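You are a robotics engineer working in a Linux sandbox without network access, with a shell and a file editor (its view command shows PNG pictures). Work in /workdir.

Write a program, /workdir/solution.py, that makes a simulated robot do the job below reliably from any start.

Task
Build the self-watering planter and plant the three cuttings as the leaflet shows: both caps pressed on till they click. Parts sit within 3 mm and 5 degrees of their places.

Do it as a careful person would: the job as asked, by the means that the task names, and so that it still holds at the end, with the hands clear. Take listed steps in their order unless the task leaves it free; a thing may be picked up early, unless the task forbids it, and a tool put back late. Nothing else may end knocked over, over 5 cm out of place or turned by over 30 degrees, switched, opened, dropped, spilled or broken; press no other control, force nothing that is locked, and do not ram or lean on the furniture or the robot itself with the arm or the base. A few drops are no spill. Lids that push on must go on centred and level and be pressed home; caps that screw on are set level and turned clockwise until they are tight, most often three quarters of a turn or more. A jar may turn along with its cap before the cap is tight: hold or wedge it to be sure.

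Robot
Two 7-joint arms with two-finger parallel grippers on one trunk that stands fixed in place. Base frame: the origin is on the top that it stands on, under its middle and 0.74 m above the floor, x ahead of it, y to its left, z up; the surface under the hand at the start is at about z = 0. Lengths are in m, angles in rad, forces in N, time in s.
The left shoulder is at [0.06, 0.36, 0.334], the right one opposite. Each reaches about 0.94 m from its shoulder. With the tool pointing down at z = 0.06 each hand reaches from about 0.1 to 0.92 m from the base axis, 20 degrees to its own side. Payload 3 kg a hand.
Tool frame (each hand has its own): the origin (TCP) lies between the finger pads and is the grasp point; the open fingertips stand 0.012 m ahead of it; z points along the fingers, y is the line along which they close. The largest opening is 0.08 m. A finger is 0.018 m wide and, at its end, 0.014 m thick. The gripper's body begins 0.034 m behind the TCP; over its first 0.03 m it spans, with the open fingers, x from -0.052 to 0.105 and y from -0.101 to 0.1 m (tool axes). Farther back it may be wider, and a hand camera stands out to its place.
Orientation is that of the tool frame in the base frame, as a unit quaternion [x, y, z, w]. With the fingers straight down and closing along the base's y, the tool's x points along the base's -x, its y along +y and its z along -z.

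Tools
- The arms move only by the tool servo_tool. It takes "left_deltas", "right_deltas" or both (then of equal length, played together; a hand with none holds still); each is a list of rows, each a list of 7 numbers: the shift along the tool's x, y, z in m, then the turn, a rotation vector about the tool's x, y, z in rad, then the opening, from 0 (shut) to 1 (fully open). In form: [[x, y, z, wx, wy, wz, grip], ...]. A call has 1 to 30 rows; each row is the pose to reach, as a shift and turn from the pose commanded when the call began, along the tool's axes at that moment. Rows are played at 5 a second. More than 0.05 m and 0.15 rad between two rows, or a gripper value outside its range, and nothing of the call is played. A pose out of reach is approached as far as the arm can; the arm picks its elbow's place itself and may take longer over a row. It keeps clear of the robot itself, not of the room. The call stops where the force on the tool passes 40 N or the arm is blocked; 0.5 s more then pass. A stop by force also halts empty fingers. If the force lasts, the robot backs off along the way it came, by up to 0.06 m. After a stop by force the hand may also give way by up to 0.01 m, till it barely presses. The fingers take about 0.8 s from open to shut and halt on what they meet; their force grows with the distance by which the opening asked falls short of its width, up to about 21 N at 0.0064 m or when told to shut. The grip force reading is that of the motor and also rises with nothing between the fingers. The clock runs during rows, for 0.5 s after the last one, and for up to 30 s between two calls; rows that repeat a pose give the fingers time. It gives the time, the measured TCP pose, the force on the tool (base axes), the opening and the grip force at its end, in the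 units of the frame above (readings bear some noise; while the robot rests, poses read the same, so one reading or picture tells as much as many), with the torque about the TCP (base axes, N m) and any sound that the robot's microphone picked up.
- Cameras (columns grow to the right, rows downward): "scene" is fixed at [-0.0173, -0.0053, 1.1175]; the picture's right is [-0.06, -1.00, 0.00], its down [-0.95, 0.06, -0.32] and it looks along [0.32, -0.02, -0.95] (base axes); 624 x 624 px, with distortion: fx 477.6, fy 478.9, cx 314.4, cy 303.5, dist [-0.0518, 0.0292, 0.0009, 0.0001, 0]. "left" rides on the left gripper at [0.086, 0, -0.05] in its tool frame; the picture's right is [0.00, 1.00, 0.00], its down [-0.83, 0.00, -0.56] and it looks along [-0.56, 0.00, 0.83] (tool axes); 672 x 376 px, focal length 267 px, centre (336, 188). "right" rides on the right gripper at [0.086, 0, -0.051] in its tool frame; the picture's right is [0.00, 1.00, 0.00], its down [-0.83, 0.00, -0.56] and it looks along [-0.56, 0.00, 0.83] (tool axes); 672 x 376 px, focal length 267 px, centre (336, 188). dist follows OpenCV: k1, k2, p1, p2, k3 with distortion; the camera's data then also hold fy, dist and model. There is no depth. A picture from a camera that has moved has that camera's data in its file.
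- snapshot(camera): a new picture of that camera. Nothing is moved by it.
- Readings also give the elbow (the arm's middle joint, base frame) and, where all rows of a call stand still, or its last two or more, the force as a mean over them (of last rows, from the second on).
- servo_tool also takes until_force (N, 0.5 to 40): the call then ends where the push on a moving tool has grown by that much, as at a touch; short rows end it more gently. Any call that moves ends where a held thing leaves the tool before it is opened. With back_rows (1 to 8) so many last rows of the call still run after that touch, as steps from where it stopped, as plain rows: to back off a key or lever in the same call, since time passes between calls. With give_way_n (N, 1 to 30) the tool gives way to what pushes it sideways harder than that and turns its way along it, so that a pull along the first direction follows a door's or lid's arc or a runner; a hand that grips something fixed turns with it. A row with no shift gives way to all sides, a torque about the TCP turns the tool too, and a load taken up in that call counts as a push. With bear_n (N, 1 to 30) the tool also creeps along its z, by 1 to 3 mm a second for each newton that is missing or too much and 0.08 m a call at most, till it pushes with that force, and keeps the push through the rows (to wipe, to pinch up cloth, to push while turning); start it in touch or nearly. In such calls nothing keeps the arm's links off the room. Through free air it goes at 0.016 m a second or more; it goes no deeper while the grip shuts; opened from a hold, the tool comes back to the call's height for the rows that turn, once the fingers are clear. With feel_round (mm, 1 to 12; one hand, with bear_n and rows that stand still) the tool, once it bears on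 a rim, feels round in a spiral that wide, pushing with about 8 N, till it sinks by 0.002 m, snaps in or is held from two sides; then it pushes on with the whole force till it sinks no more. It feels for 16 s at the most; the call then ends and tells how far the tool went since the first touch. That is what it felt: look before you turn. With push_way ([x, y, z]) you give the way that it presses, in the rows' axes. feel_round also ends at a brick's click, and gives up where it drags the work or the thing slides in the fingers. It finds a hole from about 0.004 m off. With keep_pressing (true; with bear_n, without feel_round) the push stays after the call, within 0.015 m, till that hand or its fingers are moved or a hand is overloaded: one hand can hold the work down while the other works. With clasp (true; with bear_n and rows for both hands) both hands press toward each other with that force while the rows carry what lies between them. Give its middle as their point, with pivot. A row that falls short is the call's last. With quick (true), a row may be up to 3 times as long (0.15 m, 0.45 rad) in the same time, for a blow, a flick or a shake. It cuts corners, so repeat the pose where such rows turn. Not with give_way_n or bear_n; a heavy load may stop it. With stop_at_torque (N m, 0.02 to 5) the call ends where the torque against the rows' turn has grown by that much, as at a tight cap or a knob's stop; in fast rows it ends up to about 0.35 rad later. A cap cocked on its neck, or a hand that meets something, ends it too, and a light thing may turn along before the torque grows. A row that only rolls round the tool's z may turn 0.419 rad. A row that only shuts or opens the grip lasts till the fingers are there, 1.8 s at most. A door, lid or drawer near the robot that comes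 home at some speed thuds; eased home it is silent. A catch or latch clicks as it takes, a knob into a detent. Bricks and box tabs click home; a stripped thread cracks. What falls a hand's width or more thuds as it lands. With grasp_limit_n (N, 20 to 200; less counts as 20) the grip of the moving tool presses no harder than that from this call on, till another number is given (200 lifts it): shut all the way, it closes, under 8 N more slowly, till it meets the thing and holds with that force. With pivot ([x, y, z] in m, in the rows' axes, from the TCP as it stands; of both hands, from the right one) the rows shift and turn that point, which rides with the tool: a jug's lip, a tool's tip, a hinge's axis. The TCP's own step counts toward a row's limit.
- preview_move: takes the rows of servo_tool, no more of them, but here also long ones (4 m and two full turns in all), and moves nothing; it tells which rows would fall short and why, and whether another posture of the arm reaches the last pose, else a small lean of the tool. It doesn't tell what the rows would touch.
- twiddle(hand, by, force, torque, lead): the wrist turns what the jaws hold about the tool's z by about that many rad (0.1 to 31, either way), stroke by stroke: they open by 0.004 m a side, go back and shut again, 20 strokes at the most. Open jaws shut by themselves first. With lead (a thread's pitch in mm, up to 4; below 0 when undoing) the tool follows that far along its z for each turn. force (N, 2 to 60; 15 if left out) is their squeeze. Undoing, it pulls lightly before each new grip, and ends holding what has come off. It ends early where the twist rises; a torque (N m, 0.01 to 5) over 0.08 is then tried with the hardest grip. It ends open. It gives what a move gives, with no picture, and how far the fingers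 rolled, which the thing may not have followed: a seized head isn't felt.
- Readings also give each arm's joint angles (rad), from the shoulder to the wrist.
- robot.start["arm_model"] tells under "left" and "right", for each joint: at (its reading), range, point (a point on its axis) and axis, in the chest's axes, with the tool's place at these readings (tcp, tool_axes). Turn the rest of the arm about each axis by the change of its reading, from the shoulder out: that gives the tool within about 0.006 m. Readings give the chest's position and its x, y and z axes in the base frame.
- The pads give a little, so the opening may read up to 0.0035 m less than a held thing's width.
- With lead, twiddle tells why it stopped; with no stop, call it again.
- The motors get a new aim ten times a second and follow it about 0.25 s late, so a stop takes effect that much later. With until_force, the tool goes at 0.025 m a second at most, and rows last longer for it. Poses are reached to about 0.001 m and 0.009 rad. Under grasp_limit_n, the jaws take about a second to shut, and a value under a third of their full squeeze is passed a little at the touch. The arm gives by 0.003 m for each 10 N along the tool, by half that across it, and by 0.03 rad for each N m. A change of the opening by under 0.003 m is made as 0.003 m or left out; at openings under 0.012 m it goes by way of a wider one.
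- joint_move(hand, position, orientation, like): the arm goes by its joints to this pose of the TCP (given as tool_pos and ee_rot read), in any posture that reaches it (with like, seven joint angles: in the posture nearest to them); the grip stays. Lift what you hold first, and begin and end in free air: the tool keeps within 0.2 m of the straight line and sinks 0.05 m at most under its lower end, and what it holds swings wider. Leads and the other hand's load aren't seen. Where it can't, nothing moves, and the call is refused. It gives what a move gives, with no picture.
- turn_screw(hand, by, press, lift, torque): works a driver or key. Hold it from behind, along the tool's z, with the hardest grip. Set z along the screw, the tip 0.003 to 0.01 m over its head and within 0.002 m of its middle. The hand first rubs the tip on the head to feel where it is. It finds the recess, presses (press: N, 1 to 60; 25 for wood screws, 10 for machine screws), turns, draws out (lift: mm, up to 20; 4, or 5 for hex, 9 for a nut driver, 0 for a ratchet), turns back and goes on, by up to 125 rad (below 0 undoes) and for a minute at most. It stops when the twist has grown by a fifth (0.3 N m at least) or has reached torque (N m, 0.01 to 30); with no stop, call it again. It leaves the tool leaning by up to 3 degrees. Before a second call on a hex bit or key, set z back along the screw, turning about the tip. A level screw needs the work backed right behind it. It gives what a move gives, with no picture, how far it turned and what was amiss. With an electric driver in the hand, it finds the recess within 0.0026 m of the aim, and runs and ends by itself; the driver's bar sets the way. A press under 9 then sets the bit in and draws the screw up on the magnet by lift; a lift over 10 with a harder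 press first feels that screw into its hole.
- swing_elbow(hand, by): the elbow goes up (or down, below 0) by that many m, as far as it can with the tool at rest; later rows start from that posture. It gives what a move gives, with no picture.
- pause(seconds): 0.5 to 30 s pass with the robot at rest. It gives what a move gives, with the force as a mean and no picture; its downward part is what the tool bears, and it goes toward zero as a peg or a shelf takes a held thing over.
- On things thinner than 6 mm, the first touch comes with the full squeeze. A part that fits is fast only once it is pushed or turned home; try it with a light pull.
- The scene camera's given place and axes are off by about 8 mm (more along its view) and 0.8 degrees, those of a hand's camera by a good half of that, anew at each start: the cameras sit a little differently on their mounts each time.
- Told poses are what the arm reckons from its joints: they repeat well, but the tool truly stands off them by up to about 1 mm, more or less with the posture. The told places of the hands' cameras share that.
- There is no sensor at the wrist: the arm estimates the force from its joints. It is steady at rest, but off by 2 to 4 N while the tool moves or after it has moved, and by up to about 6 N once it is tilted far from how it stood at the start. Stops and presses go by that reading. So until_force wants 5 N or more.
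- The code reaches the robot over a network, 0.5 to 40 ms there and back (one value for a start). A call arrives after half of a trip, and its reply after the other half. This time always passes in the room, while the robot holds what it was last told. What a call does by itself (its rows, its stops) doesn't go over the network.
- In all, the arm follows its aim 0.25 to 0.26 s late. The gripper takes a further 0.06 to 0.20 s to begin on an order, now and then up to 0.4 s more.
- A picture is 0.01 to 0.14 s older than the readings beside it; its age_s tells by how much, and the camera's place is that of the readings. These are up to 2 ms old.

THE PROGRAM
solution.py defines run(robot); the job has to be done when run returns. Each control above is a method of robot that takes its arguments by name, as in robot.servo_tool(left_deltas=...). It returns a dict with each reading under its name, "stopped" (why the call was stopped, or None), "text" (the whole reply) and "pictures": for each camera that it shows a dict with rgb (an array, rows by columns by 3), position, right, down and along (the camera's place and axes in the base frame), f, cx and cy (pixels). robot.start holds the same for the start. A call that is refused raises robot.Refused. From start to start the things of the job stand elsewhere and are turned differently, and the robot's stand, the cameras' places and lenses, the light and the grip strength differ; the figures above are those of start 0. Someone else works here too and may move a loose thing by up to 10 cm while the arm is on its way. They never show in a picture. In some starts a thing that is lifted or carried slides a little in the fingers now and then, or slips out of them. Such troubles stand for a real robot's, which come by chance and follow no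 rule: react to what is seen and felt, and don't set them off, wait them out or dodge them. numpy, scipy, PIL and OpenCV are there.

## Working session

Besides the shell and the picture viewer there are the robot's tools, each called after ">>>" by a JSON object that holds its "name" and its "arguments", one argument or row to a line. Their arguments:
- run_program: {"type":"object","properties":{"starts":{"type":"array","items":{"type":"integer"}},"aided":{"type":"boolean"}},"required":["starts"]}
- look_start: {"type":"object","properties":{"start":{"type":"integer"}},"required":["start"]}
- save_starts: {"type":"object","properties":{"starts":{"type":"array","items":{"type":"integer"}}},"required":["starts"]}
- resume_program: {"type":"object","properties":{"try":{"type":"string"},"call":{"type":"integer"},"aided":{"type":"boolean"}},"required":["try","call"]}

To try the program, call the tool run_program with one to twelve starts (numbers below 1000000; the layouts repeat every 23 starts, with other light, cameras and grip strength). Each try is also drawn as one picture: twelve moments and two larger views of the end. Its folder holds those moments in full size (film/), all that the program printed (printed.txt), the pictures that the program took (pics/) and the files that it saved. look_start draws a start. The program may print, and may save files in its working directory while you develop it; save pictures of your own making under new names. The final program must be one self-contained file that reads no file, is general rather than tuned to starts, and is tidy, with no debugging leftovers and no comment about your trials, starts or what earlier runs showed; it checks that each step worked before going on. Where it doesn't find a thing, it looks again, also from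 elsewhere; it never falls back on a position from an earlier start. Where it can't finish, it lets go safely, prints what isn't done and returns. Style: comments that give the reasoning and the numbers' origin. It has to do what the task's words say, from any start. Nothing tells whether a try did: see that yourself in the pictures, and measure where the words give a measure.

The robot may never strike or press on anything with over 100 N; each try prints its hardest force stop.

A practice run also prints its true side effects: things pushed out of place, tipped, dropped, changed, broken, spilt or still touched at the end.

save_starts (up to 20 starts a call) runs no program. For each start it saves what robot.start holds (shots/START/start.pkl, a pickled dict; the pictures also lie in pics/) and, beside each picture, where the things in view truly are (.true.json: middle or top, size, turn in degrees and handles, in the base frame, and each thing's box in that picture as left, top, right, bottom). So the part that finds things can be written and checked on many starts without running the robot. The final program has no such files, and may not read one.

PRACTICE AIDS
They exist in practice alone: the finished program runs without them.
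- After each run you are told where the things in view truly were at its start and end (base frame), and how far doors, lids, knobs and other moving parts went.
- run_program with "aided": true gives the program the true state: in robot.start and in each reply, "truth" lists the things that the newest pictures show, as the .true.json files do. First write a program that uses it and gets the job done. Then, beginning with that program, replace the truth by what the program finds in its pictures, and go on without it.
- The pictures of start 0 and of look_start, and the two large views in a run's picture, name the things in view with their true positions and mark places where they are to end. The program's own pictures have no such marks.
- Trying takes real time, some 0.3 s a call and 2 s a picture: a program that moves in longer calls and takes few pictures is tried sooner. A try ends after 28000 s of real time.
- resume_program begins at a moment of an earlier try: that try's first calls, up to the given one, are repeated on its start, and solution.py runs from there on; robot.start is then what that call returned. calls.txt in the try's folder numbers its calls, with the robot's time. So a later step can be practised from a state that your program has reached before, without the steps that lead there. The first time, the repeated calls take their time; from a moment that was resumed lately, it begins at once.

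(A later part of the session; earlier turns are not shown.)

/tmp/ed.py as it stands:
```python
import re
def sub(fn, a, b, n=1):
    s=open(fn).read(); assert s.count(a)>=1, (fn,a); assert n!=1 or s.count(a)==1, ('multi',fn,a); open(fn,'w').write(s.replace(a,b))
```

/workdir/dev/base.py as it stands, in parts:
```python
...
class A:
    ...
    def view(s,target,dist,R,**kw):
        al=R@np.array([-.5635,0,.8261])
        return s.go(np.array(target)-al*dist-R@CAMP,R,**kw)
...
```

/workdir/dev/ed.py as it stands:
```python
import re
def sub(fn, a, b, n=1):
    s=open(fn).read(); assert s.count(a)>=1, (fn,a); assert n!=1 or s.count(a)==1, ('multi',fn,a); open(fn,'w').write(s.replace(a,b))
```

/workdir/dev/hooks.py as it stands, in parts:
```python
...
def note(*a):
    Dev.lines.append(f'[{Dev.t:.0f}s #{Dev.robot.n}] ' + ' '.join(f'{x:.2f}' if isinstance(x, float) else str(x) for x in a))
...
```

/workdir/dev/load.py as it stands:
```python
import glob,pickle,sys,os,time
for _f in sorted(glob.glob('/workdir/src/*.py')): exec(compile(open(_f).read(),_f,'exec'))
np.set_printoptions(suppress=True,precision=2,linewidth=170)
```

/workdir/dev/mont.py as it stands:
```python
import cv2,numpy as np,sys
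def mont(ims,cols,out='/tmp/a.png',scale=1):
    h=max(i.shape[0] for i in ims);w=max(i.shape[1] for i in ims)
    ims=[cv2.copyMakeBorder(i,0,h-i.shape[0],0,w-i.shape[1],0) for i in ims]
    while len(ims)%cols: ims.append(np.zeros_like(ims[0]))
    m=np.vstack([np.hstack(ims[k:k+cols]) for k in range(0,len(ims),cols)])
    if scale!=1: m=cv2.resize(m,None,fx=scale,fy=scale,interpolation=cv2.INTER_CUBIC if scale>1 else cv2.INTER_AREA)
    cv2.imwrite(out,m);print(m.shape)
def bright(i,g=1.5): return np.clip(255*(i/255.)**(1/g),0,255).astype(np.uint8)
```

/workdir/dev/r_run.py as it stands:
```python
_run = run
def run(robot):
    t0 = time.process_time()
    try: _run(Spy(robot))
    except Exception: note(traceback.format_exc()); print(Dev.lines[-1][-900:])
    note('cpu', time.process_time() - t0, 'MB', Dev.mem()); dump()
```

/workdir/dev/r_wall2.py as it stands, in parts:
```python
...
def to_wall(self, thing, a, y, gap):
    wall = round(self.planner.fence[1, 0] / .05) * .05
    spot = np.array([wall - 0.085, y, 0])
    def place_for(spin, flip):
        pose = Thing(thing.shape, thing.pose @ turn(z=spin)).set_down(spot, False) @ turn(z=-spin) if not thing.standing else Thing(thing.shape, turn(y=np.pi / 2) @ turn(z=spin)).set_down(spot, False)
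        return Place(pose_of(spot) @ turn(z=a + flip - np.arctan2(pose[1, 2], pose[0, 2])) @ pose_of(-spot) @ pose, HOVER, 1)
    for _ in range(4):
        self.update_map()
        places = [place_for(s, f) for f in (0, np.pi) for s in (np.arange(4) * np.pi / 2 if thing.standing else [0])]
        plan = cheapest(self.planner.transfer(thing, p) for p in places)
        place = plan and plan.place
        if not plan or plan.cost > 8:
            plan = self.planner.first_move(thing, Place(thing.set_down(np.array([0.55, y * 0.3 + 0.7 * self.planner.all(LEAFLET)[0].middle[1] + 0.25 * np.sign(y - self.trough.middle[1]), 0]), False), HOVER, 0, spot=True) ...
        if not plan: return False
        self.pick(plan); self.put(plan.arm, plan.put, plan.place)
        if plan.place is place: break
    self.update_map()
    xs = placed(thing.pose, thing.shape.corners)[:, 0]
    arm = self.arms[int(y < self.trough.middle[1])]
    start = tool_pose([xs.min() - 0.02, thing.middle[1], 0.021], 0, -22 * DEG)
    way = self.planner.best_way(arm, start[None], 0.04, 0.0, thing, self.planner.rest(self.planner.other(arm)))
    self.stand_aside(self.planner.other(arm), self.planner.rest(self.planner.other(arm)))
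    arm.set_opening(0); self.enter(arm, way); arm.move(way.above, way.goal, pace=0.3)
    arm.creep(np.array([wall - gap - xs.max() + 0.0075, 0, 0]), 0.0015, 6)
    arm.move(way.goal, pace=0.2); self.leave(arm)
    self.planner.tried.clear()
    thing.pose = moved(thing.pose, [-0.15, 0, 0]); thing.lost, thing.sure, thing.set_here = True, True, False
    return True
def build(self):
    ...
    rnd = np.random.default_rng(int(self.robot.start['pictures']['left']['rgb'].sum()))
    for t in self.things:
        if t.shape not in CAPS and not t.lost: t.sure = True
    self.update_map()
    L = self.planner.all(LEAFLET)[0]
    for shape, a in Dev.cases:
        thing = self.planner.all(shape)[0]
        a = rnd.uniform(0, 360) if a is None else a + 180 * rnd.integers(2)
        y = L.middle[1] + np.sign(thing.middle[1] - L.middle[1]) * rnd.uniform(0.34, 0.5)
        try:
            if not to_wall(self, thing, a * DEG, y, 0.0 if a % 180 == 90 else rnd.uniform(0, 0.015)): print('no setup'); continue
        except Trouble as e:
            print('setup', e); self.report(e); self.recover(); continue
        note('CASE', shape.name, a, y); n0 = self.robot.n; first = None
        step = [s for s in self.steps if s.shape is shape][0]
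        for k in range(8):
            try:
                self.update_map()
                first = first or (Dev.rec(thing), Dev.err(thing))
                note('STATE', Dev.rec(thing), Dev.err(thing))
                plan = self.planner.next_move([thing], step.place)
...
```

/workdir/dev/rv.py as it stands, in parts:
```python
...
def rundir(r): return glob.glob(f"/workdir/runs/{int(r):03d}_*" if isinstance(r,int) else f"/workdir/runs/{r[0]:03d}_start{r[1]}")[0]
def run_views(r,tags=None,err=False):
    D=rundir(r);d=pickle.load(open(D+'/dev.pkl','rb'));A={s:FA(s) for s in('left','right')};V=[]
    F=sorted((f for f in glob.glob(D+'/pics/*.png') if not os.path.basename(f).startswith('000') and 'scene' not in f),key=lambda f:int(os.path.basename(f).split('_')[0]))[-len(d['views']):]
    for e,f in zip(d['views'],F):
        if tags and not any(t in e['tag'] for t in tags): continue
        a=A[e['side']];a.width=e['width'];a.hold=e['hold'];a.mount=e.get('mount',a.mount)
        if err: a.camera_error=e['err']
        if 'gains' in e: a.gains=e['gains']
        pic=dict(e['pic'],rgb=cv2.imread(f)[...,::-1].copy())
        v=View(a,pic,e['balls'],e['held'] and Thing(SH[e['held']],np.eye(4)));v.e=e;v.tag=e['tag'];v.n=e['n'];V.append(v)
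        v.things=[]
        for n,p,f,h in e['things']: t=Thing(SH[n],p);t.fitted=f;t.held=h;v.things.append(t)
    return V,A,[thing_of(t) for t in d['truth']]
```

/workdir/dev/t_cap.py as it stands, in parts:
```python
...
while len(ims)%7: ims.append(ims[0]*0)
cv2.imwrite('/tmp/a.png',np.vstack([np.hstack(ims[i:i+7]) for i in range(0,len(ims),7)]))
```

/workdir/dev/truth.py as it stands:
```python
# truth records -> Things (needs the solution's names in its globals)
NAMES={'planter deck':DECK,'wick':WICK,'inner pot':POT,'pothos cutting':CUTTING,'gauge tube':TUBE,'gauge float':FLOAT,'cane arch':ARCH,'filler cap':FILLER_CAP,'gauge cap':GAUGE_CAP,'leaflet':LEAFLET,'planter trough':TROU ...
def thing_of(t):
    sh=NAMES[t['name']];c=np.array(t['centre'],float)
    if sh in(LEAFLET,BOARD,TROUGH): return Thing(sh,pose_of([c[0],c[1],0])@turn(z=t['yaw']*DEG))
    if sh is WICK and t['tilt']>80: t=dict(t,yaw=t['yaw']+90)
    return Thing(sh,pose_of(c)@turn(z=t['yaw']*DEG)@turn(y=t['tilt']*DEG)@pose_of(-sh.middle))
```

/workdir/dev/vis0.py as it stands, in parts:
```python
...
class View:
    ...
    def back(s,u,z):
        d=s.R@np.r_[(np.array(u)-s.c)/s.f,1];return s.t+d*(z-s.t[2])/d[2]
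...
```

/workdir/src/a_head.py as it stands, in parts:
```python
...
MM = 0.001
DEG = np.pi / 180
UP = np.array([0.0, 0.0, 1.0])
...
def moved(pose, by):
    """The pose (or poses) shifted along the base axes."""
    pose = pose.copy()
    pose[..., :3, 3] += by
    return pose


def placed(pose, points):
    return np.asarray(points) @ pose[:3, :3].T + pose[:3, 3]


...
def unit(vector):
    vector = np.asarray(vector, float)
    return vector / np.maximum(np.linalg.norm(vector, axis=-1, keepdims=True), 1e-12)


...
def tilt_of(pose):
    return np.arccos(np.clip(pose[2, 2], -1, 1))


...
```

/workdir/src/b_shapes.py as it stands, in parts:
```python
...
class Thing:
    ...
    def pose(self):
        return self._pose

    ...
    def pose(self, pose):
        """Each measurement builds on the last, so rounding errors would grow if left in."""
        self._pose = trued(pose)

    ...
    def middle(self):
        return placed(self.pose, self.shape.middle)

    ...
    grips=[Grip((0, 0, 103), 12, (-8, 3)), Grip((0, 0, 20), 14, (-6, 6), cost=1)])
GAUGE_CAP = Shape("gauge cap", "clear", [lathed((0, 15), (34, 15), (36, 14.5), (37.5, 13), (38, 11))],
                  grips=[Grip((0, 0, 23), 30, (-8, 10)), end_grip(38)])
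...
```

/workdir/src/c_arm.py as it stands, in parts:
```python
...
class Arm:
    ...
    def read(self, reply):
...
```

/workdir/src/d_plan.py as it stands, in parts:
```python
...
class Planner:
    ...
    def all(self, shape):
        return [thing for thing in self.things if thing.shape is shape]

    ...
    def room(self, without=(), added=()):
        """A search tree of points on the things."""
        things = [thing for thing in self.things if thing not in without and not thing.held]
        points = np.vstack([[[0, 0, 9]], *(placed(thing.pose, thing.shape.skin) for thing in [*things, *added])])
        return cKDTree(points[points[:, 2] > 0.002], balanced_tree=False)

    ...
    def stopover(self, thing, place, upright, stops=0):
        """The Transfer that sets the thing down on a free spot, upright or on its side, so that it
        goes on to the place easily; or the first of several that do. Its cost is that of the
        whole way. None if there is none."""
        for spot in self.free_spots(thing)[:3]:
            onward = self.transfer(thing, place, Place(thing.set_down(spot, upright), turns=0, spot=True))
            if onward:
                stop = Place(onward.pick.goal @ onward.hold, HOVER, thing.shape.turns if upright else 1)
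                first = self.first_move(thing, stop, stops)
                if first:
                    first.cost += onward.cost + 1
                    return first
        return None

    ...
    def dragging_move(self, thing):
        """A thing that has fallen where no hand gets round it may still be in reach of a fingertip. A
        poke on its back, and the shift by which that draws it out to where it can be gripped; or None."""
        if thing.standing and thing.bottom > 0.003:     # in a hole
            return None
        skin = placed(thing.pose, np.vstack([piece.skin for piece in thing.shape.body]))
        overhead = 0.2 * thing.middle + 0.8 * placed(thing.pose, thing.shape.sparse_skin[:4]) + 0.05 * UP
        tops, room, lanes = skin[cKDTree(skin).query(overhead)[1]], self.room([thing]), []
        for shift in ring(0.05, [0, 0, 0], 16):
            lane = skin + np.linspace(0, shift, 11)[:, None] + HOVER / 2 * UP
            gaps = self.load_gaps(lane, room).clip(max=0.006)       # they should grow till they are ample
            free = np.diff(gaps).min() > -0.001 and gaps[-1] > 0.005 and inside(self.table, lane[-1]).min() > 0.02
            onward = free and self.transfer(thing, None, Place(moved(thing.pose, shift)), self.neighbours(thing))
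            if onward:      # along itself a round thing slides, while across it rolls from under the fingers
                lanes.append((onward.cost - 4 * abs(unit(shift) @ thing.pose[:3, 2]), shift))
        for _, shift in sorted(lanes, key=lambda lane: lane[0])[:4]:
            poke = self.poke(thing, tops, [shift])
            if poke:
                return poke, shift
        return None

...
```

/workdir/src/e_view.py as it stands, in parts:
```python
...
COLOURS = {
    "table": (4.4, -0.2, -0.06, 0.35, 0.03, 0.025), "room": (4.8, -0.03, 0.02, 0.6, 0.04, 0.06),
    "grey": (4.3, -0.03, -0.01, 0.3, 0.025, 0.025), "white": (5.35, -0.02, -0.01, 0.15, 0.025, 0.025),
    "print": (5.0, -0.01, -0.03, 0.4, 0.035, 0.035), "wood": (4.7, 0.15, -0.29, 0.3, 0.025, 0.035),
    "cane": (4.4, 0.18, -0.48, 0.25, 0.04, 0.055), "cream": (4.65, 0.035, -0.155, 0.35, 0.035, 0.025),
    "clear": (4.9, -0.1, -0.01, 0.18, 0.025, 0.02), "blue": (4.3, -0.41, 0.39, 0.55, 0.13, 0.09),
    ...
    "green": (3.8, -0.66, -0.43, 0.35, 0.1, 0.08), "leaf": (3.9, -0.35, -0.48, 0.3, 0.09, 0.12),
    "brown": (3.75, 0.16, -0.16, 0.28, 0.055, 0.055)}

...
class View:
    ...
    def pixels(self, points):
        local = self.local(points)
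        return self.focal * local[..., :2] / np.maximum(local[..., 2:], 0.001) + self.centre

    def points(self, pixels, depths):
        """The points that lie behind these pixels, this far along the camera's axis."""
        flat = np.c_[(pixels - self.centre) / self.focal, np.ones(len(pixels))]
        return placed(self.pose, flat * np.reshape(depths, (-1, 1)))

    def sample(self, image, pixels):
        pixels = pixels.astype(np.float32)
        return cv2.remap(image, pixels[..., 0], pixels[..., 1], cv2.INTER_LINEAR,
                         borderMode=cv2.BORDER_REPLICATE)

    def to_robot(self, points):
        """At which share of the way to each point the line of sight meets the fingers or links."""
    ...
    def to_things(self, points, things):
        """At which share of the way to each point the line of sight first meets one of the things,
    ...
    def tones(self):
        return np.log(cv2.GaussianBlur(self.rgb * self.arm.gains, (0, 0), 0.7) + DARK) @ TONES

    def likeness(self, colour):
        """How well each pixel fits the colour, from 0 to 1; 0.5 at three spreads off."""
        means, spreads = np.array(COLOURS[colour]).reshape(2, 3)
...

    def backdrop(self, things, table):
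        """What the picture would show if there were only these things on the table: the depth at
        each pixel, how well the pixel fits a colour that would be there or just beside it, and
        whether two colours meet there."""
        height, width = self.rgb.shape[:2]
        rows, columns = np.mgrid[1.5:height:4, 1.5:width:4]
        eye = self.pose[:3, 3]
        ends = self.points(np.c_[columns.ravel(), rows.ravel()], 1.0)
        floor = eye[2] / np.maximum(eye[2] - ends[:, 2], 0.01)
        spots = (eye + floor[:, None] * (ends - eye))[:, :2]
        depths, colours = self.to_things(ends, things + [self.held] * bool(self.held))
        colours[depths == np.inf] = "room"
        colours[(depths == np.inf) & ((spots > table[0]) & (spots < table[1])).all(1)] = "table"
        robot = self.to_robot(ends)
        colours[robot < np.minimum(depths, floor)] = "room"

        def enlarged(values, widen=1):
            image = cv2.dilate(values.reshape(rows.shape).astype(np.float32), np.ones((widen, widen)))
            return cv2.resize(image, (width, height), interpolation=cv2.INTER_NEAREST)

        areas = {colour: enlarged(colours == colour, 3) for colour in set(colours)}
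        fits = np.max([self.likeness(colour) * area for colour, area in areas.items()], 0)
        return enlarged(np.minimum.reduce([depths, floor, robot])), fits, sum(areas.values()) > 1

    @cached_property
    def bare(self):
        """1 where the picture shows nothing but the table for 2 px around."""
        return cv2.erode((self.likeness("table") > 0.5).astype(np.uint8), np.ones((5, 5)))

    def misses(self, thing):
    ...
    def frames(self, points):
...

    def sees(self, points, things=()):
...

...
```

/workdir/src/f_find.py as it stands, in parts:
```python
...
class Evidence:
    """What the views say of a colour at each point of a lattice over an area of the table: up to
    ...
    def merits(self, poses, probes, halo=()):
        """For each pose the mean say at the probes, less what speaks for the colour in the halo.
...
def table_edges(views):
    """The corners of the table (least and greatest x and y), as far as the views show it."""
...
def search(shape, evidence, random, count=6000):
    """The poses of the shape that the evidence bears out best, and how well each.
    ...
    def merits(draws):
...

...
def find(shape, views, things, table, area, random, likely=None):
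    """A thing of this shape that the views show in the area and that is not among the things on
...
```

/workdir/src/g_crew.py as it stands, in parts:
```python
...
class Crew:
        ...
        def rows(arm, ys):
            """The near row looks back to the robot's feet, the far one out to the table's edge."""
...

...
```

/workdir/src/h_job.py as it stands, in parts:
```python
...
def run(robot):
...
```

```bash
cd /workdir && cat > dev/t_wall2.py <<'E'
from rv import *
V,A,T=run_views((55,3),err=True)
print([(v.n,v.tag) for v in V if v.n>140][:30])
cap=[t for t in T if t.shape is GAUGE_CAP]; print([(t.middle/MM,tilt_of(t.pose)/DEG) for t in cap]); 
print([r for r in pickle.load(open(rundir((55,3))+'/dev.pkl','rb'))['truth'] if r['name']=='gauge cap'][-1])
c=cap[-1]; ims=[]
for v in V:
    if v.n>149 and v.frames(c.middle[None])[0]:
        p=v.pixels(c.middle).astype(int); im=cv2.copyMakeBorder(v.rgb,40,40,40,40,0)[p[1]:p[1]+80,p[0]:p[0]+80]
        im=cv2.resize(im,None,fx=3,fy=3,interpolation=cv2.INTER_CUBIC)[...,::-1].copy(); cv2.putText(im,f'{v.n} {(v.pose[:3,3]/MM).round()}',(2,12),0,.4,(0,255,255)); ims.append(im)
while len(ims)%6: ims.append(ims[0]*0)
cv2.imwrite('/tmp/a.png',np.vstack([np.hstack(ims[i:i+6]) for i in range(0,len(ims),6)]))
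E
./py dev/t_wall2.py; grep "\] table" runs/055_start3/log.txt
```

```text
[(156, 'near gauge cap'), (159, 'near gauge cap'), (163, 'near gauge cap'), (167, 'near gauge cap'), (173, 'sweep'), (177, 'sweep'), (180, 'sweep'), (187, 'sweep'), (191, 'sweep'), (196, 'sweep'), (200, 'sweep'), (203, 'sweep'), (207, 'sweep'), (216, 'sweep'), (221, 'sweep'), (228, 'sweep'), (233, 'sweep'), (236, 'sweep'), (240, 'sweep'), (247, 'sweep'), (250, 'sweep'), (255, 'sweep'), (258, 'sweep'), (261, 'sweep'), (266, 'sweep'), (276, 'sweep'), (288, 'sweep'), (293, 'sweep'), (296, 'sweep'), (299, 'sweep')]
[(array([507., 305.,  15.]), np.float64(90.0)), (array([507., 306.,  59.]), np.float64(89.0)), (array([714., 254.,  27.]), np.float64(90.0)), (array([716., 253.,  15.]), np.float64(90.0)), (array([786., 253.,  13.]), np.float64(90.0))]
{'name': 'gauge cap', 'centre': [0.786, 0.253, 0.013], 'size': [0.03, 0.03, 0.038], 'yaw': 180.0, 'tilt': 90, 'foot_top_z': [-0.005, 0.031]}
[40s #38] table0 [ -76. -744.  770.  549.]
[87s #78] table [ -64. -747.  776.  549.]
```

View /tmp/a.png

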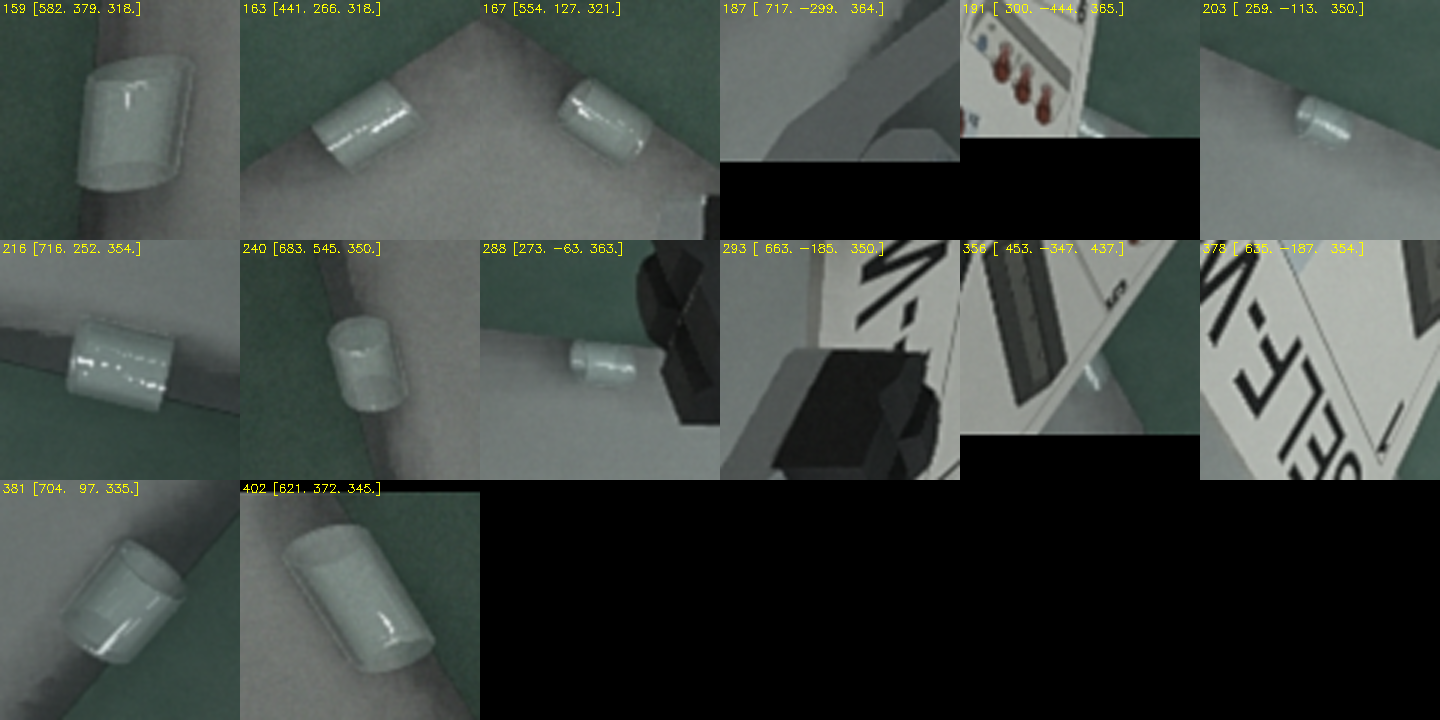

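```bash
cd /workdir && cat > dev/t_wall3.py <<'E'
from rv import *
import re
V,A,T=run_views((55,3),err=True); c=[t for t in T if t.shape is GAUGE_CAP][-1]
for v in V:
    if v.n in (159,163,167,203,216,240,381,402):
        P=placed(c.pose,GAUGE_CAP.probes); px=v.pixels(P)[None]
        t=v.sample(v.tones,px)[0]; w=v.sample(v.tones,v.pixels(P+[0,.06,0])[None])[0]
        print(v.n,'cap',np.median(t,0).round(3),t.std(0).round(3),'wall',np.median(w,0).round(3),'clear',v.sample(v.likeness('clear'),px).mean().round(2),'room',v.sample(v.likeness('room'),px).mean().round(2))
np.set_printoptions(precision=3)
for D in sorted(glob.glob('/workdir/runs/0[3-5]*/dev.pkl'))[8::4]:
    m=re.search(r'(\d+)_start(\d+)',D);run=(int(m[1]),int(m[2]))
    V,A,_=run_views(run,['survey']);out=[];tb=table_edges(V);yt=tb[:,1].mean();x=.75 if run[1]%23==9 else .8
    for side in A:
        ts=[]
        for v in V:
            if v.arm.side!=side: continue
            P=np.array([[x,yt+s*y,z] for s in(-1,1) for y in np.arange(.4,.62,.01) for z in (-.01,0.0,.01,.03)])
            P=P[v.sees(P)]
            if len(P): ts.append(v.sample(v.tones,v.pixels(P)[None])[0])
        if ts: ts=np.vstack(ts); out+=[np.median(ts,0),ts.std(0)]
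    print(run,*out,flush=True)
E
timeout 200 ./py dev/t_wall3.py
```

```text
159 cap [ 4.82 -0.06  0.01] [0.29 0.07 0.03] wall [ 4.59 -0.    0.01] clear 0.55 room 0.79
163 cap [ 4.92 -0.06  0.01] [0.28 0.07 0.03] wall [4.74 0.   0.01] clear 0.56 room 0.8
167 cap [ 4.87 -0.06  0.01] [0.24 0.06 0.03] wall [ 4.65 -0.02  0.02] clear 0.59 room 0.86
203 cap [ 5.   -0.06  0.01] [0.23 0.05 0.02] wall [ 4.9  -0.02  0.01] clear 0.67 room 0.87
216 cap [ 4.86 -0.07  0.  ] [0.22 0.05 0.02] wall [ 4.42 -0.05  0.01] clear 0.7 room 0.87
240 cap [ 4.75 -0.06  0.  ] [0.23 0.06 0.03] wall [ 4.26 -0.05  0.  ] clear 0.62 room 0.83
381 cap [ 4.8  -0.07  0.  ] [0.2  0.05 0.02] wall [ 4.42 -0.04  0.01] clear 0.71 room 0.86
402 cap [ 4.89 -0.06  0.01] [0.24 0.06 0.03] wall [ 4.56 -0.01  0.01] clear 0.63 room 0.88
(32, 2) [ 4.648 -0.014  0.017] [0.201 0.02  0.021] [ 4.42  -0.011  0.007] [0.109 0.005 0.004]
(32, 7) [ 4.633 -0.012  0.017] [0.163 0.011 0.009] [ 4.471  0.004 -0.044] [0.213 0.01  0.008]
(33, 16) [ 4.573 -0.016  0.016] [0.191 0.012 0.008] [ 4.802 -0.029  0.002] [0.182 0.008 0.006]
(34, 208) [ 4.615 -0.011  0.011] [0.177 0.046 0.021] [ 4.695 -0.056 -0.022] [0.108 0.005 0.005]
(34, 212) [ 4.683 -0.022  0.008] [0.185 0.01  0.007] [ 4.639 -0.02   0.006] [0.221 0.01  0.007]
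(35, 216) [ 4.677  0.012 -0.009] [0.14  0.008 0.013] [ 4.67  -0.023  0.003] [0.297 0.022 0.024]
(35, 220) [ 4.628 -0.018  0.016] [0.176 0.012 0.009] [ 4.766 -0.065  0.018] [0.184 0.009 0.006]
(37, 224) [ 4.553 -0.017 -0.019] [0.131 0.008 0.011] [ 4.667 -0.015  0.011] [0.225 0.014 0.012]
(37, 228) [ 4.585 -0.055  0.045] [0.183 0.02  0.01 ] [ 4.467 -0.014  0.015] [0.214 0.02  0.013]
(38, 231) [ 4.795 -0.011  0.008] [0.228 0.01  0.012] [ 4.317 -0.028 -0.009] [0.152 0.013 0.009]
(38, 235) [ 4.656 -0.009  0.018] [0.155 0.012 0.01 ] [ 4.757 -0.05  -0.008] [0.184 0.009 0.007]
(39, 240) [ 4.83  -0.019  0.008] [0.181 0.011 0.013] [ 4.463 -0.068  0.045] [0.111 0.007 0.006]
(39, 244) [ 4.725 -0.022  0.012] [0.176 0.009 0.007] [ 4.498 -0.027  0.049] [0.238 0.012 0.016]
(42, 247) [ 4.825 -0.065 -0.043] [0.13  0.009 0.011] [ 4.622 -0.016  0.013] [0.212 0.014 0.011]
(45, 3) [ 4.702 -0.034 -0.028] [0.223 0.011 0.022] [ 4.699 -0.019  0.004] [0.265 0.017 0.016]
(48, 9) [ 4.713 -0.052  0.05 ] [0.19  0.006 0.007] [ 4.683 -0.031  0.003] [0.262 0.027 0.032]
(49, 5) [ 4.626 -0.012  0.016] [0.193 0.011 0.009] [ 4.619 -0.032 -0.002] [0.215 0.009 0.008]
(53, 20) [ 4.796 -0.013  0.012] [0.187 0.024 0.013] [ 4.669 -0.025 -0.034] [0.141 0.007 0.008]
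(55, 16) [ 4.562 -0.015  0.016] [0.18  0.012 0.008] [ 4.807 -0.029  0.001] [0.184 0.008 0.006]
```

```bash
cd /workdir && grep -n "backdrop\|likeness(" src/*.py && sed -n 200,298p src/e_view.py
```

```text
src/e_view.py:104:    def likeness(self, colour):
src/e_view.py:110:    def backdrop(self, things, table):
src/e_view.py:131:        fits = np.max([self.likeness(colour) * area for colour, area in areas.items()], 0)
src/e_view.py:137:        return cv2.erode((self.likeness("table") > 0.5).astype(np.uint8), np.ones((5, 5)))
src/e_view.py:240:        fits += list(view.sample(view.likeness(thing.shape.colour), pixels[None])[0]) if len(pixels) else []
src/f_find.py:28:            depths, backdrop, borders = view.backdrop(things, table)
src/f_find.py:29:            say = view.likeness(colour) - backdrop * (colour != "table")
src/f_find.py:197:        fits += list(view.sample(view.likeness(TUBE.colour), pixels[None])[0]) if len(pixels) else []
                normals += [side * np.sign(across[0]) * across] * len(line)
        return np.array(points), np.array(normals), np.full(len(points), -1)

    @cached_property
    def smooth(self):
        return cv2.GaussianBlur(self.rgb, (0, 0), 0.9)

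    def best_shift(self, pixels, normals, brighter, reach):
        """The shift within reach (px) that lays most of these edges on edges of the picture."""
        shifts = np.mgrid[-reach:reach + 1, -reach:reach + 1].reshape(2, -1).T
        some = slice(None, None, len(pixels) // 150 + 1)
        slopes = sum(0.5 * side * self.sample(self.smooth, (pixels + side * normals)[some, None] + shifts)
                     for side in (-1, 1))
        shown = np.tanh(edge_strength(slopes, brighter[some]) / 12).mean(0)
        return shifts[np.argmax(shown * (1 - 0.15 * np.sum(shifts ** 2, 1) / reach ** 2))]

    def nearest_edges(self, pixels, normals, brighter, reach):
        """How far out along the normals the clearest edge within reach (px) lies, and whether
        there is one."""
        steps = np.arange(-reach - 2, reach + 2.01, 0.5)
        line = pixels[:, None] + steps[:, None] * normals[:, None]
        aside = (normals[:, ::-1] * [1, -1])[:, None]
        image = self.rgb.astype(np.float32)
        colours = np.mean([self.sample(image, line + k * aside) for k in (-0.7, 0, 0.7)], 0)
        slopes = 2 * gaussian_filter1d(colours, 1.4, axis=1, order=1)       # per pixel
        strength = edge_strength(slopes, brighter)
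        peaks = ((strength >= np.roll(strength, 1, 1)) & (strength >= np.roll(strength, -1, 1))
                 & (np.abs(steps) <= reach))
        best = np.argmax(strength * peaks * np.exp(-0.5 * (steps / reach) ** 2), 1)
        best, row = best.clip(1, len(steps) - 2), np.arange(len(pixels))
        before, top, after = (strength[row, best + k] for k in (-1, 0, 1))
        offsets = steps[best] + 0.25 * (before - after) / np.minimum(before - 2 * top + after, -1e-6)
        return offsets, peaks[row, best] & (top > 3)        # grain stays under 3 levels a pixel


def colour_shown(thing, views, others):
    """How well the views show the thing's colour where they see it, from 0 to 1; 1 if they do not."""
    probes, fits = placed(thing.pose, thing.shape.probes), []
    for view in views:
        pixels = view.pixels(probes[view.sees(probes, others + [view.held] * bool(view.held))])
        fits += list(view.sample(view.likeness(thing.shape.colour), pixels[None])[0]) if len(pixels) else []
    return np.mean(fits) if len(fits) > 10 else 1.0


def align(thing, views, others, spread, reach=0.006, frame=None, calibrate=None):
    """Moves the thing till its edges lie on those in the views. Returns the share of them that
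    is found there and their number.

    spread says how far it may have shifted along, and turned about, the axes of frame (the
    base's, at the thing's middle, if left out); 0 holds it. reach is how far off it may be at
    first. With calibrate, an arm, that arm's camera error is solved for as well; once that is
    small, the edges of its fingers tie the camera to the TCP.
    """
    frame = pose_of(thing.middle) if frame is None else frame
    # The unknowns: the thing's shift and turn, the camera's, and how far blur widens outlines.
    spread = np.r_[spread, np.repeat([0.006, 0.01], 3) * (calibrate is not None), 0.3]
    total, support = np.zeros(13), np.zeros(0, bool)
    for first, share in zip([True] + [False] * 5, (1, 0.7, 0.5, 0.3, 0, 0)):
        sights = [(view, True, *view.edges_of(thing, others + [view.held] * bool(view.held and not thing.held)))
                  for view in views]
        sights += [(view, False, *view.finger_edges()) for view in views if view.arm is calibrate and reach < 0.01]
        slopes, errors, scales, found, owns = [], [], [], [], []
        for view, own, points, normals, brighter in sights:
            if not len(points):
                continue
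            local = view.local(points)
            pixel_reach = round(np.clip(share * reach * view.focal / np.median(local[:, 2]), 2, 14))
            pixels, shift = view.pixels(points), np.zeros(2)
            if first:
                shift = view.best_shift(pixels, normals, brighter, pixel_reach)
                pixel_reach = max(pixel_reach // 2, 2)
            offsets, good = view.nearest_edges(pixels + shift, normals, brighter, pixel_reach)
            # How a point's picture moves along its normal as the point moves.
            pull = view.focal / local[:, 2:] * np.c_[
                normals, -np.sum(normals * local[:, :2], 1) / local[:, 2]]
            framed = own * pull @ view.pose[:3, :3].T @ frame[:3, :3]
            slopes.append(np.c_[
                framed, np.cross(placed(inverse(frame), points), framed),
                -np.c_[pull, np.cross(local, pull)] * (view.arm is calibrate), brighter == 0])
            errors.append(offsets + normals @ shift - total[12] * (brighter == 0))
            scales.append(np.full(len(points), pixel_reach / 5 + np.linalg.norm(shift) / 3))
            found.append(good)
            owns.append(np.full(len(points), own))
        if not any(map(any, owns)):
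            return 0.0, 0
        slopes, errors, scales, found, owns = map(np.concatenate, (slopes, errors, scales, found, owns))
        slopes, step = slopes * spread, np.zeros(13)
        for _ in range(6):
            # Cauchy weights. Neighbouring points err alike, so each counts as if 1.5 px off.
            weights = found / (1 + ((errors - slopes @ step) / scales) ** 2) / 1.5 ** 2
            step = np.linalg.solve(slopes.T * weights @ slopes + np.eye(13),
                                   slopes.T * weights @ errors - total / np.maximum(spread, 1e-9))
        support = (found & (np.abs(errors - slopes @ step) < 1))[owns]
        step *= spread
        total += step
        thing.pose = frame @ moved(turn(*step[3:6]), step[:3]) @ inverse(frame) @ thing.pose
        if calibrate is not None:
            calibrate.camera_error = calibrate.camera_error @ moved(turn(*step[9:12]), step[6:9])
    return support.mean(), len(support)
```

```bash
cd /workdir && ./py - <<'E'
from ed import sub
f='src/e_view.py'
sub(f,'''    "brown": (3.75, 0.16, -0.16, 0.28, 0.055, 0.055)}''','''    "brown": (3.75, 0.16, -0.16, 0.28, 0.055, 0.055), "wall": (4.6, -0.02, 0.01, 0.4, 0.013, 0.02)}''')
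sub(f,'''    def likeness(self, colour):
        """How well each pixel fits the colour, from 0 to 1; 0.5 at three spreads off."""
        means, spreads = np.array(COLOURS[colour]).reshape(2, 3)
''','''    def likeness(self, colour, area=None):
        """How well each pixel fits the colour, from 0 to 1; 0.5 at three spreads off. With an area
        of the picture, the colour is taken as it is there."""
        means, spreads = np.array(COLOURS[colour]).reshape(2, 3)
        means = means if area is None else np.median(self.tones[area > 0], 0)
''')
sub(f,'''    def backdrop(self, things, table):
        """What the picture would show if there were only these things on the table: the depth at
        each pixel, how well the pixel fits a colour that would be there or just beside it, and
        whether two colours meet there."""
''','''    def backdrop(self, things, table, sought):
        """What the picture would show if there were only these things on the table: the depth at
        each pixel, how well the pixel fits a colour that would be there or just beside it, and
        whether two colours meet there. The clear cap differs from the wall by no more than the
        light may tint that, so where it is sought, the wall's foot has a colour of its own."""
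''')
sub(f,'''        robot = self.to_robot(ends)
''','''        if sought == "clear":
            colours[(depths == np.inf) & (np.abs(spots[:, 0] - table[1, 0] - 0.05) < 0.05)] = "wall"
        robot = self.to_robot(ends)
''')
sub(f,'''        fits = np.max([self.likeness(colour) * area for colour, area in areas.items()], 0)
''','''        fits = np.max([self.likeness(colour, area if colour == "wall" else None) * area
                       for colour, area in areas.items()], 0)
''')
sub('src/f_find.py','view.backdrop(things, table)','view.backdrop(things, table, colour)')
E
cat > dev/t_wall4.py <<'E'
from rv import *
from t_drop import table_of
run=(55,3);V,A,T=run_views(run,err=True);c=[t for t in T if t.shape is GAUGE_CAP][-1]
tb=np.array([[-.064,-.747],[.776,.549]]);rnd=np.random.default_rng(0)
for lo,hi,area in ((150,167,np.array([[.34,.03],[.82,.48]])),(168,240,tb+[[-.04],[.04]]),(241,339,tb+[[-.04],[.04]]),(340,402,tb+[[-.04],[.04]])):
    W=[v for v in V if lo<=v.n<=hi];things=[t for t in W[-1].things if t.shape is not GAUGE_CAP];t0=time.time()
    f=find(GAUGE_CAP,W,things,tb,area,rnd)
    e=Evidence(W,'clear',things,tb,area,.15)
    print(len(W),f and (f.middle/MM).round(1),'true merit',e.merits(moved(c.pose,.002*UP)[None],GAUGE_CAP.probes,GAUGE_CAP.halo),' '.join('%.2f/%.2f@%d,%d,%d/%d'%l for l in sorted(find.log,reverse=True)[:4]),f'{time.time()-t0:.0f}s')
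E
OMP_NUM_THREADS=1 ./py dev/t_wall4.py
```

```text
4 [787.1 253.8  16.5] true merit [-0.09] 0.89/0.12@787,253,16/85 0.83/0.20@781,254,24/44 0.80/0.12@787,252,16/95 0.66/0.20@783,253,22/136 1s
15 None true merit [-0.08] 0.69/0.12@784,257,19/0 0.45/0.12@787,258,19/178 2s
15 [782.6 251.4  18.5] true merit [0.01] 1.03/0.12@782,251,18/90 0.87/0.16@779,251,24/35 0.70/0.12@784,251,15/89 0.60/0.14@640,-546,129/0 5s
15 None true merit [-0.13]  2s
```

```bash
cd /workdir && cat > dev/t_wall5.py <<'E'
from rv import *
run=(55,3);V,A,T=run_views(run,err=True);c=[t for t in T if t.shape is GAUGE_CAP][-1]
tb=np.array([[-.064,-.747],[.776,.549]]);rows=[]
for v in V:
    if v.n in (159,163,167,216,240,381,402):
        things=[t for t in v.things if t.shape is not GAUGE_CAP]
        d,b,bo=v.backdrop(things,tb,'clear');l=v.likeness('clear');p=v.pixels(c.middle).astype(int)
        ims=[v.rgb[...,::-1]]+[np.dstack([(x*255).clip(0,255).astype(np.uint8)]*3) for x in (l,b,.5+.5*(l-b),(v.tones[...,1]+.15)/.2,bo*1.)]
        rows.append(np.vstack([cv2.resize(cv2.copyMakeBorder(np.ascontiguousarray(im),45,45,45,45,0)[p[1]:p[1]+90,p[0]:p[0]+90],None,fx=2,fy=2,interpolation=cv2.INTER_NEAREST) for im in ims]))
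cv2.imwrite('/tmp/a.png',np.hstack(rows))
E
OMP_NUM_THREADS=1 ./py dev/t_wall5.py
```

```text
(no output)
```

View /tmp/a.png

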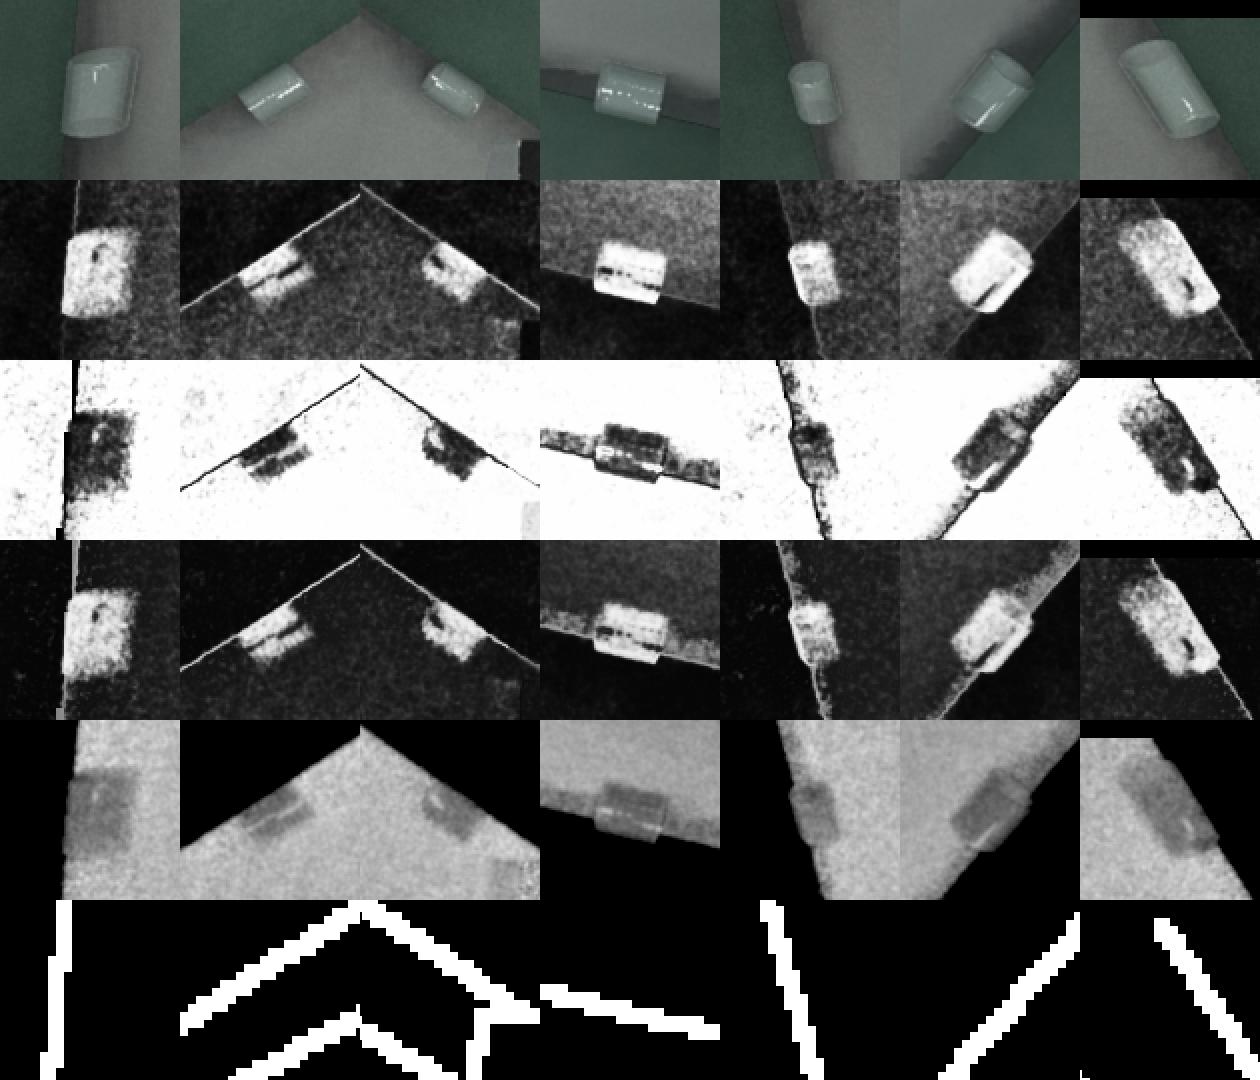

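```bash
cd /workdir && ./py - <<'E'
from ed import sub
f='src/e_view.py'
sub(f,''', "wall": (4.6, -0.02, 0.01, 0.4, 0.013, 0.02)}''','''}
# The clear cap differs from the wall by no more than the light may tint that. So at the wall's
# foot, the tones of both count from what each picture mostly shows there.
BARE_WALL, CAP_AT_WALL = (0, 0, 0, 0.4, 0.013, 0.02), (0.2, -0.05, 0, 0.25, 0.014, 0.02)''')
s=open(f).read()
a=s.index('    def likeness(self'); b=s.index('    @cached_property\n    def bare')
s=s[:a]+'''    def likeness(self, colour, base=0.0):
        """How well each pixel fits the colour, from 0 to 1; 0.5 at three spreads off."""
        means, spreads = np.array(COLOURS.get(colour, colour)).reshape(2, 3)
        off = cv2.transform(self.tones, np.c_[np.diag(1 / spreads), -(base + means) / spreads])
        return 1 / (1 + np.square(cv2.transform(off * off, np.full((1, 3), 1 / 9))))

    def say(self, sought, things, table):
        """Compares the picture with what it would show if there were only these things on the table.
        For each pixel: how much better it fits the sought colour than one that would be there or
        just beside it; and the depth that it would have."""
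        height, width = self.rgb.shape[:2]
        rows, columns = np.mgrid[1.5:height:4, 1.5:width:4]
        eye = self.pose[:3, 3]
        ends = self.points(np.c_[columns.ravel(), rows.ravel()], 1.0)
        floor = eye[2] / np.maximum(eye[2] - ends[:, 2], 0.01)
        spots = (eye + floor[:, None] * (ends - eye))[:, :2]
        depths, colours = self.to_things(ends, things + [self.held] * bool(self.held))
        colours[depths == np.inf] = "room"
        colours[(depths == np.inf) & ((spots > table[0]) & (spots < table[1])).all(1)] = "table"
        if sought == "clear":
            colours[(depths == np.inf) & (spots[:, 0] > table[1, 0]) & (spots[:, 0] < table[1, 0] + 0.1)] = "wall"
        robot = self.to_robot(ends)
        colours[robot < np.minimum(depths, floor)] = "room"

        def enlarged(values, widen=1):
            image = cv2.dilate(values.reshape(rows.shape).astype(np.float32), np.ones((widen, widen)))
            return cv2.resize(image, (width, height), interpolation=cv2.INTER_NEAREST)

        areas = {colour: enlarged(colours == colour, 3) for colour in set(colours)}
        fit, rival = self.likeness(sought), np.zeros((height, width), np.float32)
        for colour, area in areas.items():
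            if colour == "wall":
                base = np.median(self.tones[area > 0], 0)
                fit = np.maximum(fit, self.likeness(CAP_AT_WALL, base) * area)
            rival = np.maximum(rival, area * (self.likeness(BARE_WALL, base) if colour == "wall" else self.likeness(colour)))
        say = fit - rival * (sought != "table")
        say[(sum(areas.values()) > 1) & (say > 0)] *= 0.5       # where two colours blur, they may pass for a third
        return say, enlarged(np.minimum.reduce([depths, floor, robot]))

'''+s[b:]
open(f,'w').write(s)
sub(f,'''        areas = {colour: enlarged(colours == colour, 3) for colour in set(colours)}
        fit, rival = self.likeness(sought), np.zeros((height, width), np.float32)
        for colour, area in areas.items():
            if colour == "wall":
                base = np.median(self.tones[area > 0], 0)
                fit = np.maximum(fit, self.likeness(CAP_AT_WALL, base) * area)
            rival = np.maximum(rival, area * (self.likeness(BARE_WALL, base) if colour == "wall" else self.likeness(colour)))
        say = fit - rival * (sought != "table")
''','''        areas = {colour: enlarged(colours == colour, 3) for colour in set(colours)}
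        fits = [self.likeness(sought)]
        rivals = [self.likeness(colour) * area for colour, area in areas.items() if colour != "wall"]
        if "wall" in areas:
            base = np.median(self.tones[areas["wall"] > 0], 0)
            fits.append(self.likeness(CAP_AT_WALL, base) * areas["wall"])
            rivals.append(self.likeness(BARE_WALL, base) * areas["wall"])
        say = np.max(fits, 0) - np.max(rivals, 0) * (sought != "table")
''')
sub('src/f_find.py','''            depths, backdrop, borders = view.backdrop(things, table, colour)
            say = view.likeness(colour) - backdrop * (colour != "table")
            say[borders & (say > 0)] *= 0.5     # where two colours blur, they may pass for a third
''','''            say, depths = view.say(colour, things, table)
''')
E
OMP_NUM_THREADS=1 ./py dev/t_wall4.py
```

```text
4 [787.8 253.5  15.2] true merit [-0.04] 1.21/0.24@787,253,15/89 1.18/0.28@782,251,24/32 1.13/0.30@783,252,24/42 1.01/0.24@787,252,15/90 2s
15 [785.6 258.4  23. ] true merit [-0.05] 0.99/0.14@785,258,22/20 0.97/0.16@785,253,15/89 0.76/0.14@785,259,21/159 0.76/0.17@784,257,19/0 4s
15 [779.  251.8  24.2] true merit [0.04] 1.01/0.19@778,251,24/40 0.96/0.15@784,253,15/89 0.77/0.15@784,251,15/90 0.74/0.16@775,245,23/52 4s
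15 [785.4 253.9  15.3] true merit [-0.12] 0.96/0.15@785,253,15/89 0.94/0.15@781,254,24/43 0.87/0.15@785,252,15/91 0.76/0.13@783,246,24/37 4s
```

```bash
cd /workdir && ./py - <<'E'
from ed import sub
f='src/d_plan.py'
sub(f,'''            if onward:      # along itself a round thing slides, while across it rolls from under the fingers
                lanes.append((onward.cost - 4 * abs(unit(shift) @ thing.pose[:3, 2]), shift))
''','''            if onward:
                # Along itself a round thing slides. Across, it rolls from under the fingers; once they
                # have gone 1.5 radii they are 40 degrees down its front, and would squeeze it back.
                along = abs(unit(shift) @ thing.pose[:3, 2])
                rolled = np.linalg.norm(np.cross(shift, thing.pose[:3, 2])) * (not thing.standing)
                lanes.append((onward.cost - 4 * along, shift / max(rolled / (1.5 * thing.shape.radius), 1)))
''')
f='dev/r_wall2.py'
sub(f,'''    spot = np.array([wall - 0.085, y, 0])''','''    spot = np.array([wall - 0.085, y, 0]); note('setup', spot / MM)''')
sub(f,'''        y = L.middle[1] + np.sign(thing.middle[1] - L.middle[1]) * rnd.uniform(0.34, 0.5)''','''        y = L.middle[1] + np.sign(thing.middle[1] - L.middle[1]) * rnd.uniform(0.34, 0.5)
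        P = self.planner; room = P.room([thing])
        for _ in range(30):
            if room.query([0.66, y, 0.03])[0] > 0.13: break
            y = L.middle[1] + rnd.choice([-1, 1]) * rnd.uniform(0.34, 0.55)''')
E
./build dev/r_wall2.py dev/r_run.py; ./py tab.py 2>/dev/null | grep -i "cap" | head -50
```

```text
2833 solution.py
== filler cap 23 {(0.032, 0.032, 0.02)} {0} {(0.0, 0.02)} {'box', 'centre', 'size', 'foot_top_z', 'yaw', 'tilt', 'name'}
== gauge cap 25 {(0.03, 0.03, 0.038)} {90} {(0.0, 0.03)} {'box', 'centre', 'size', 'foot_top_z', 'yaw', 'tilt', 'name'}
```

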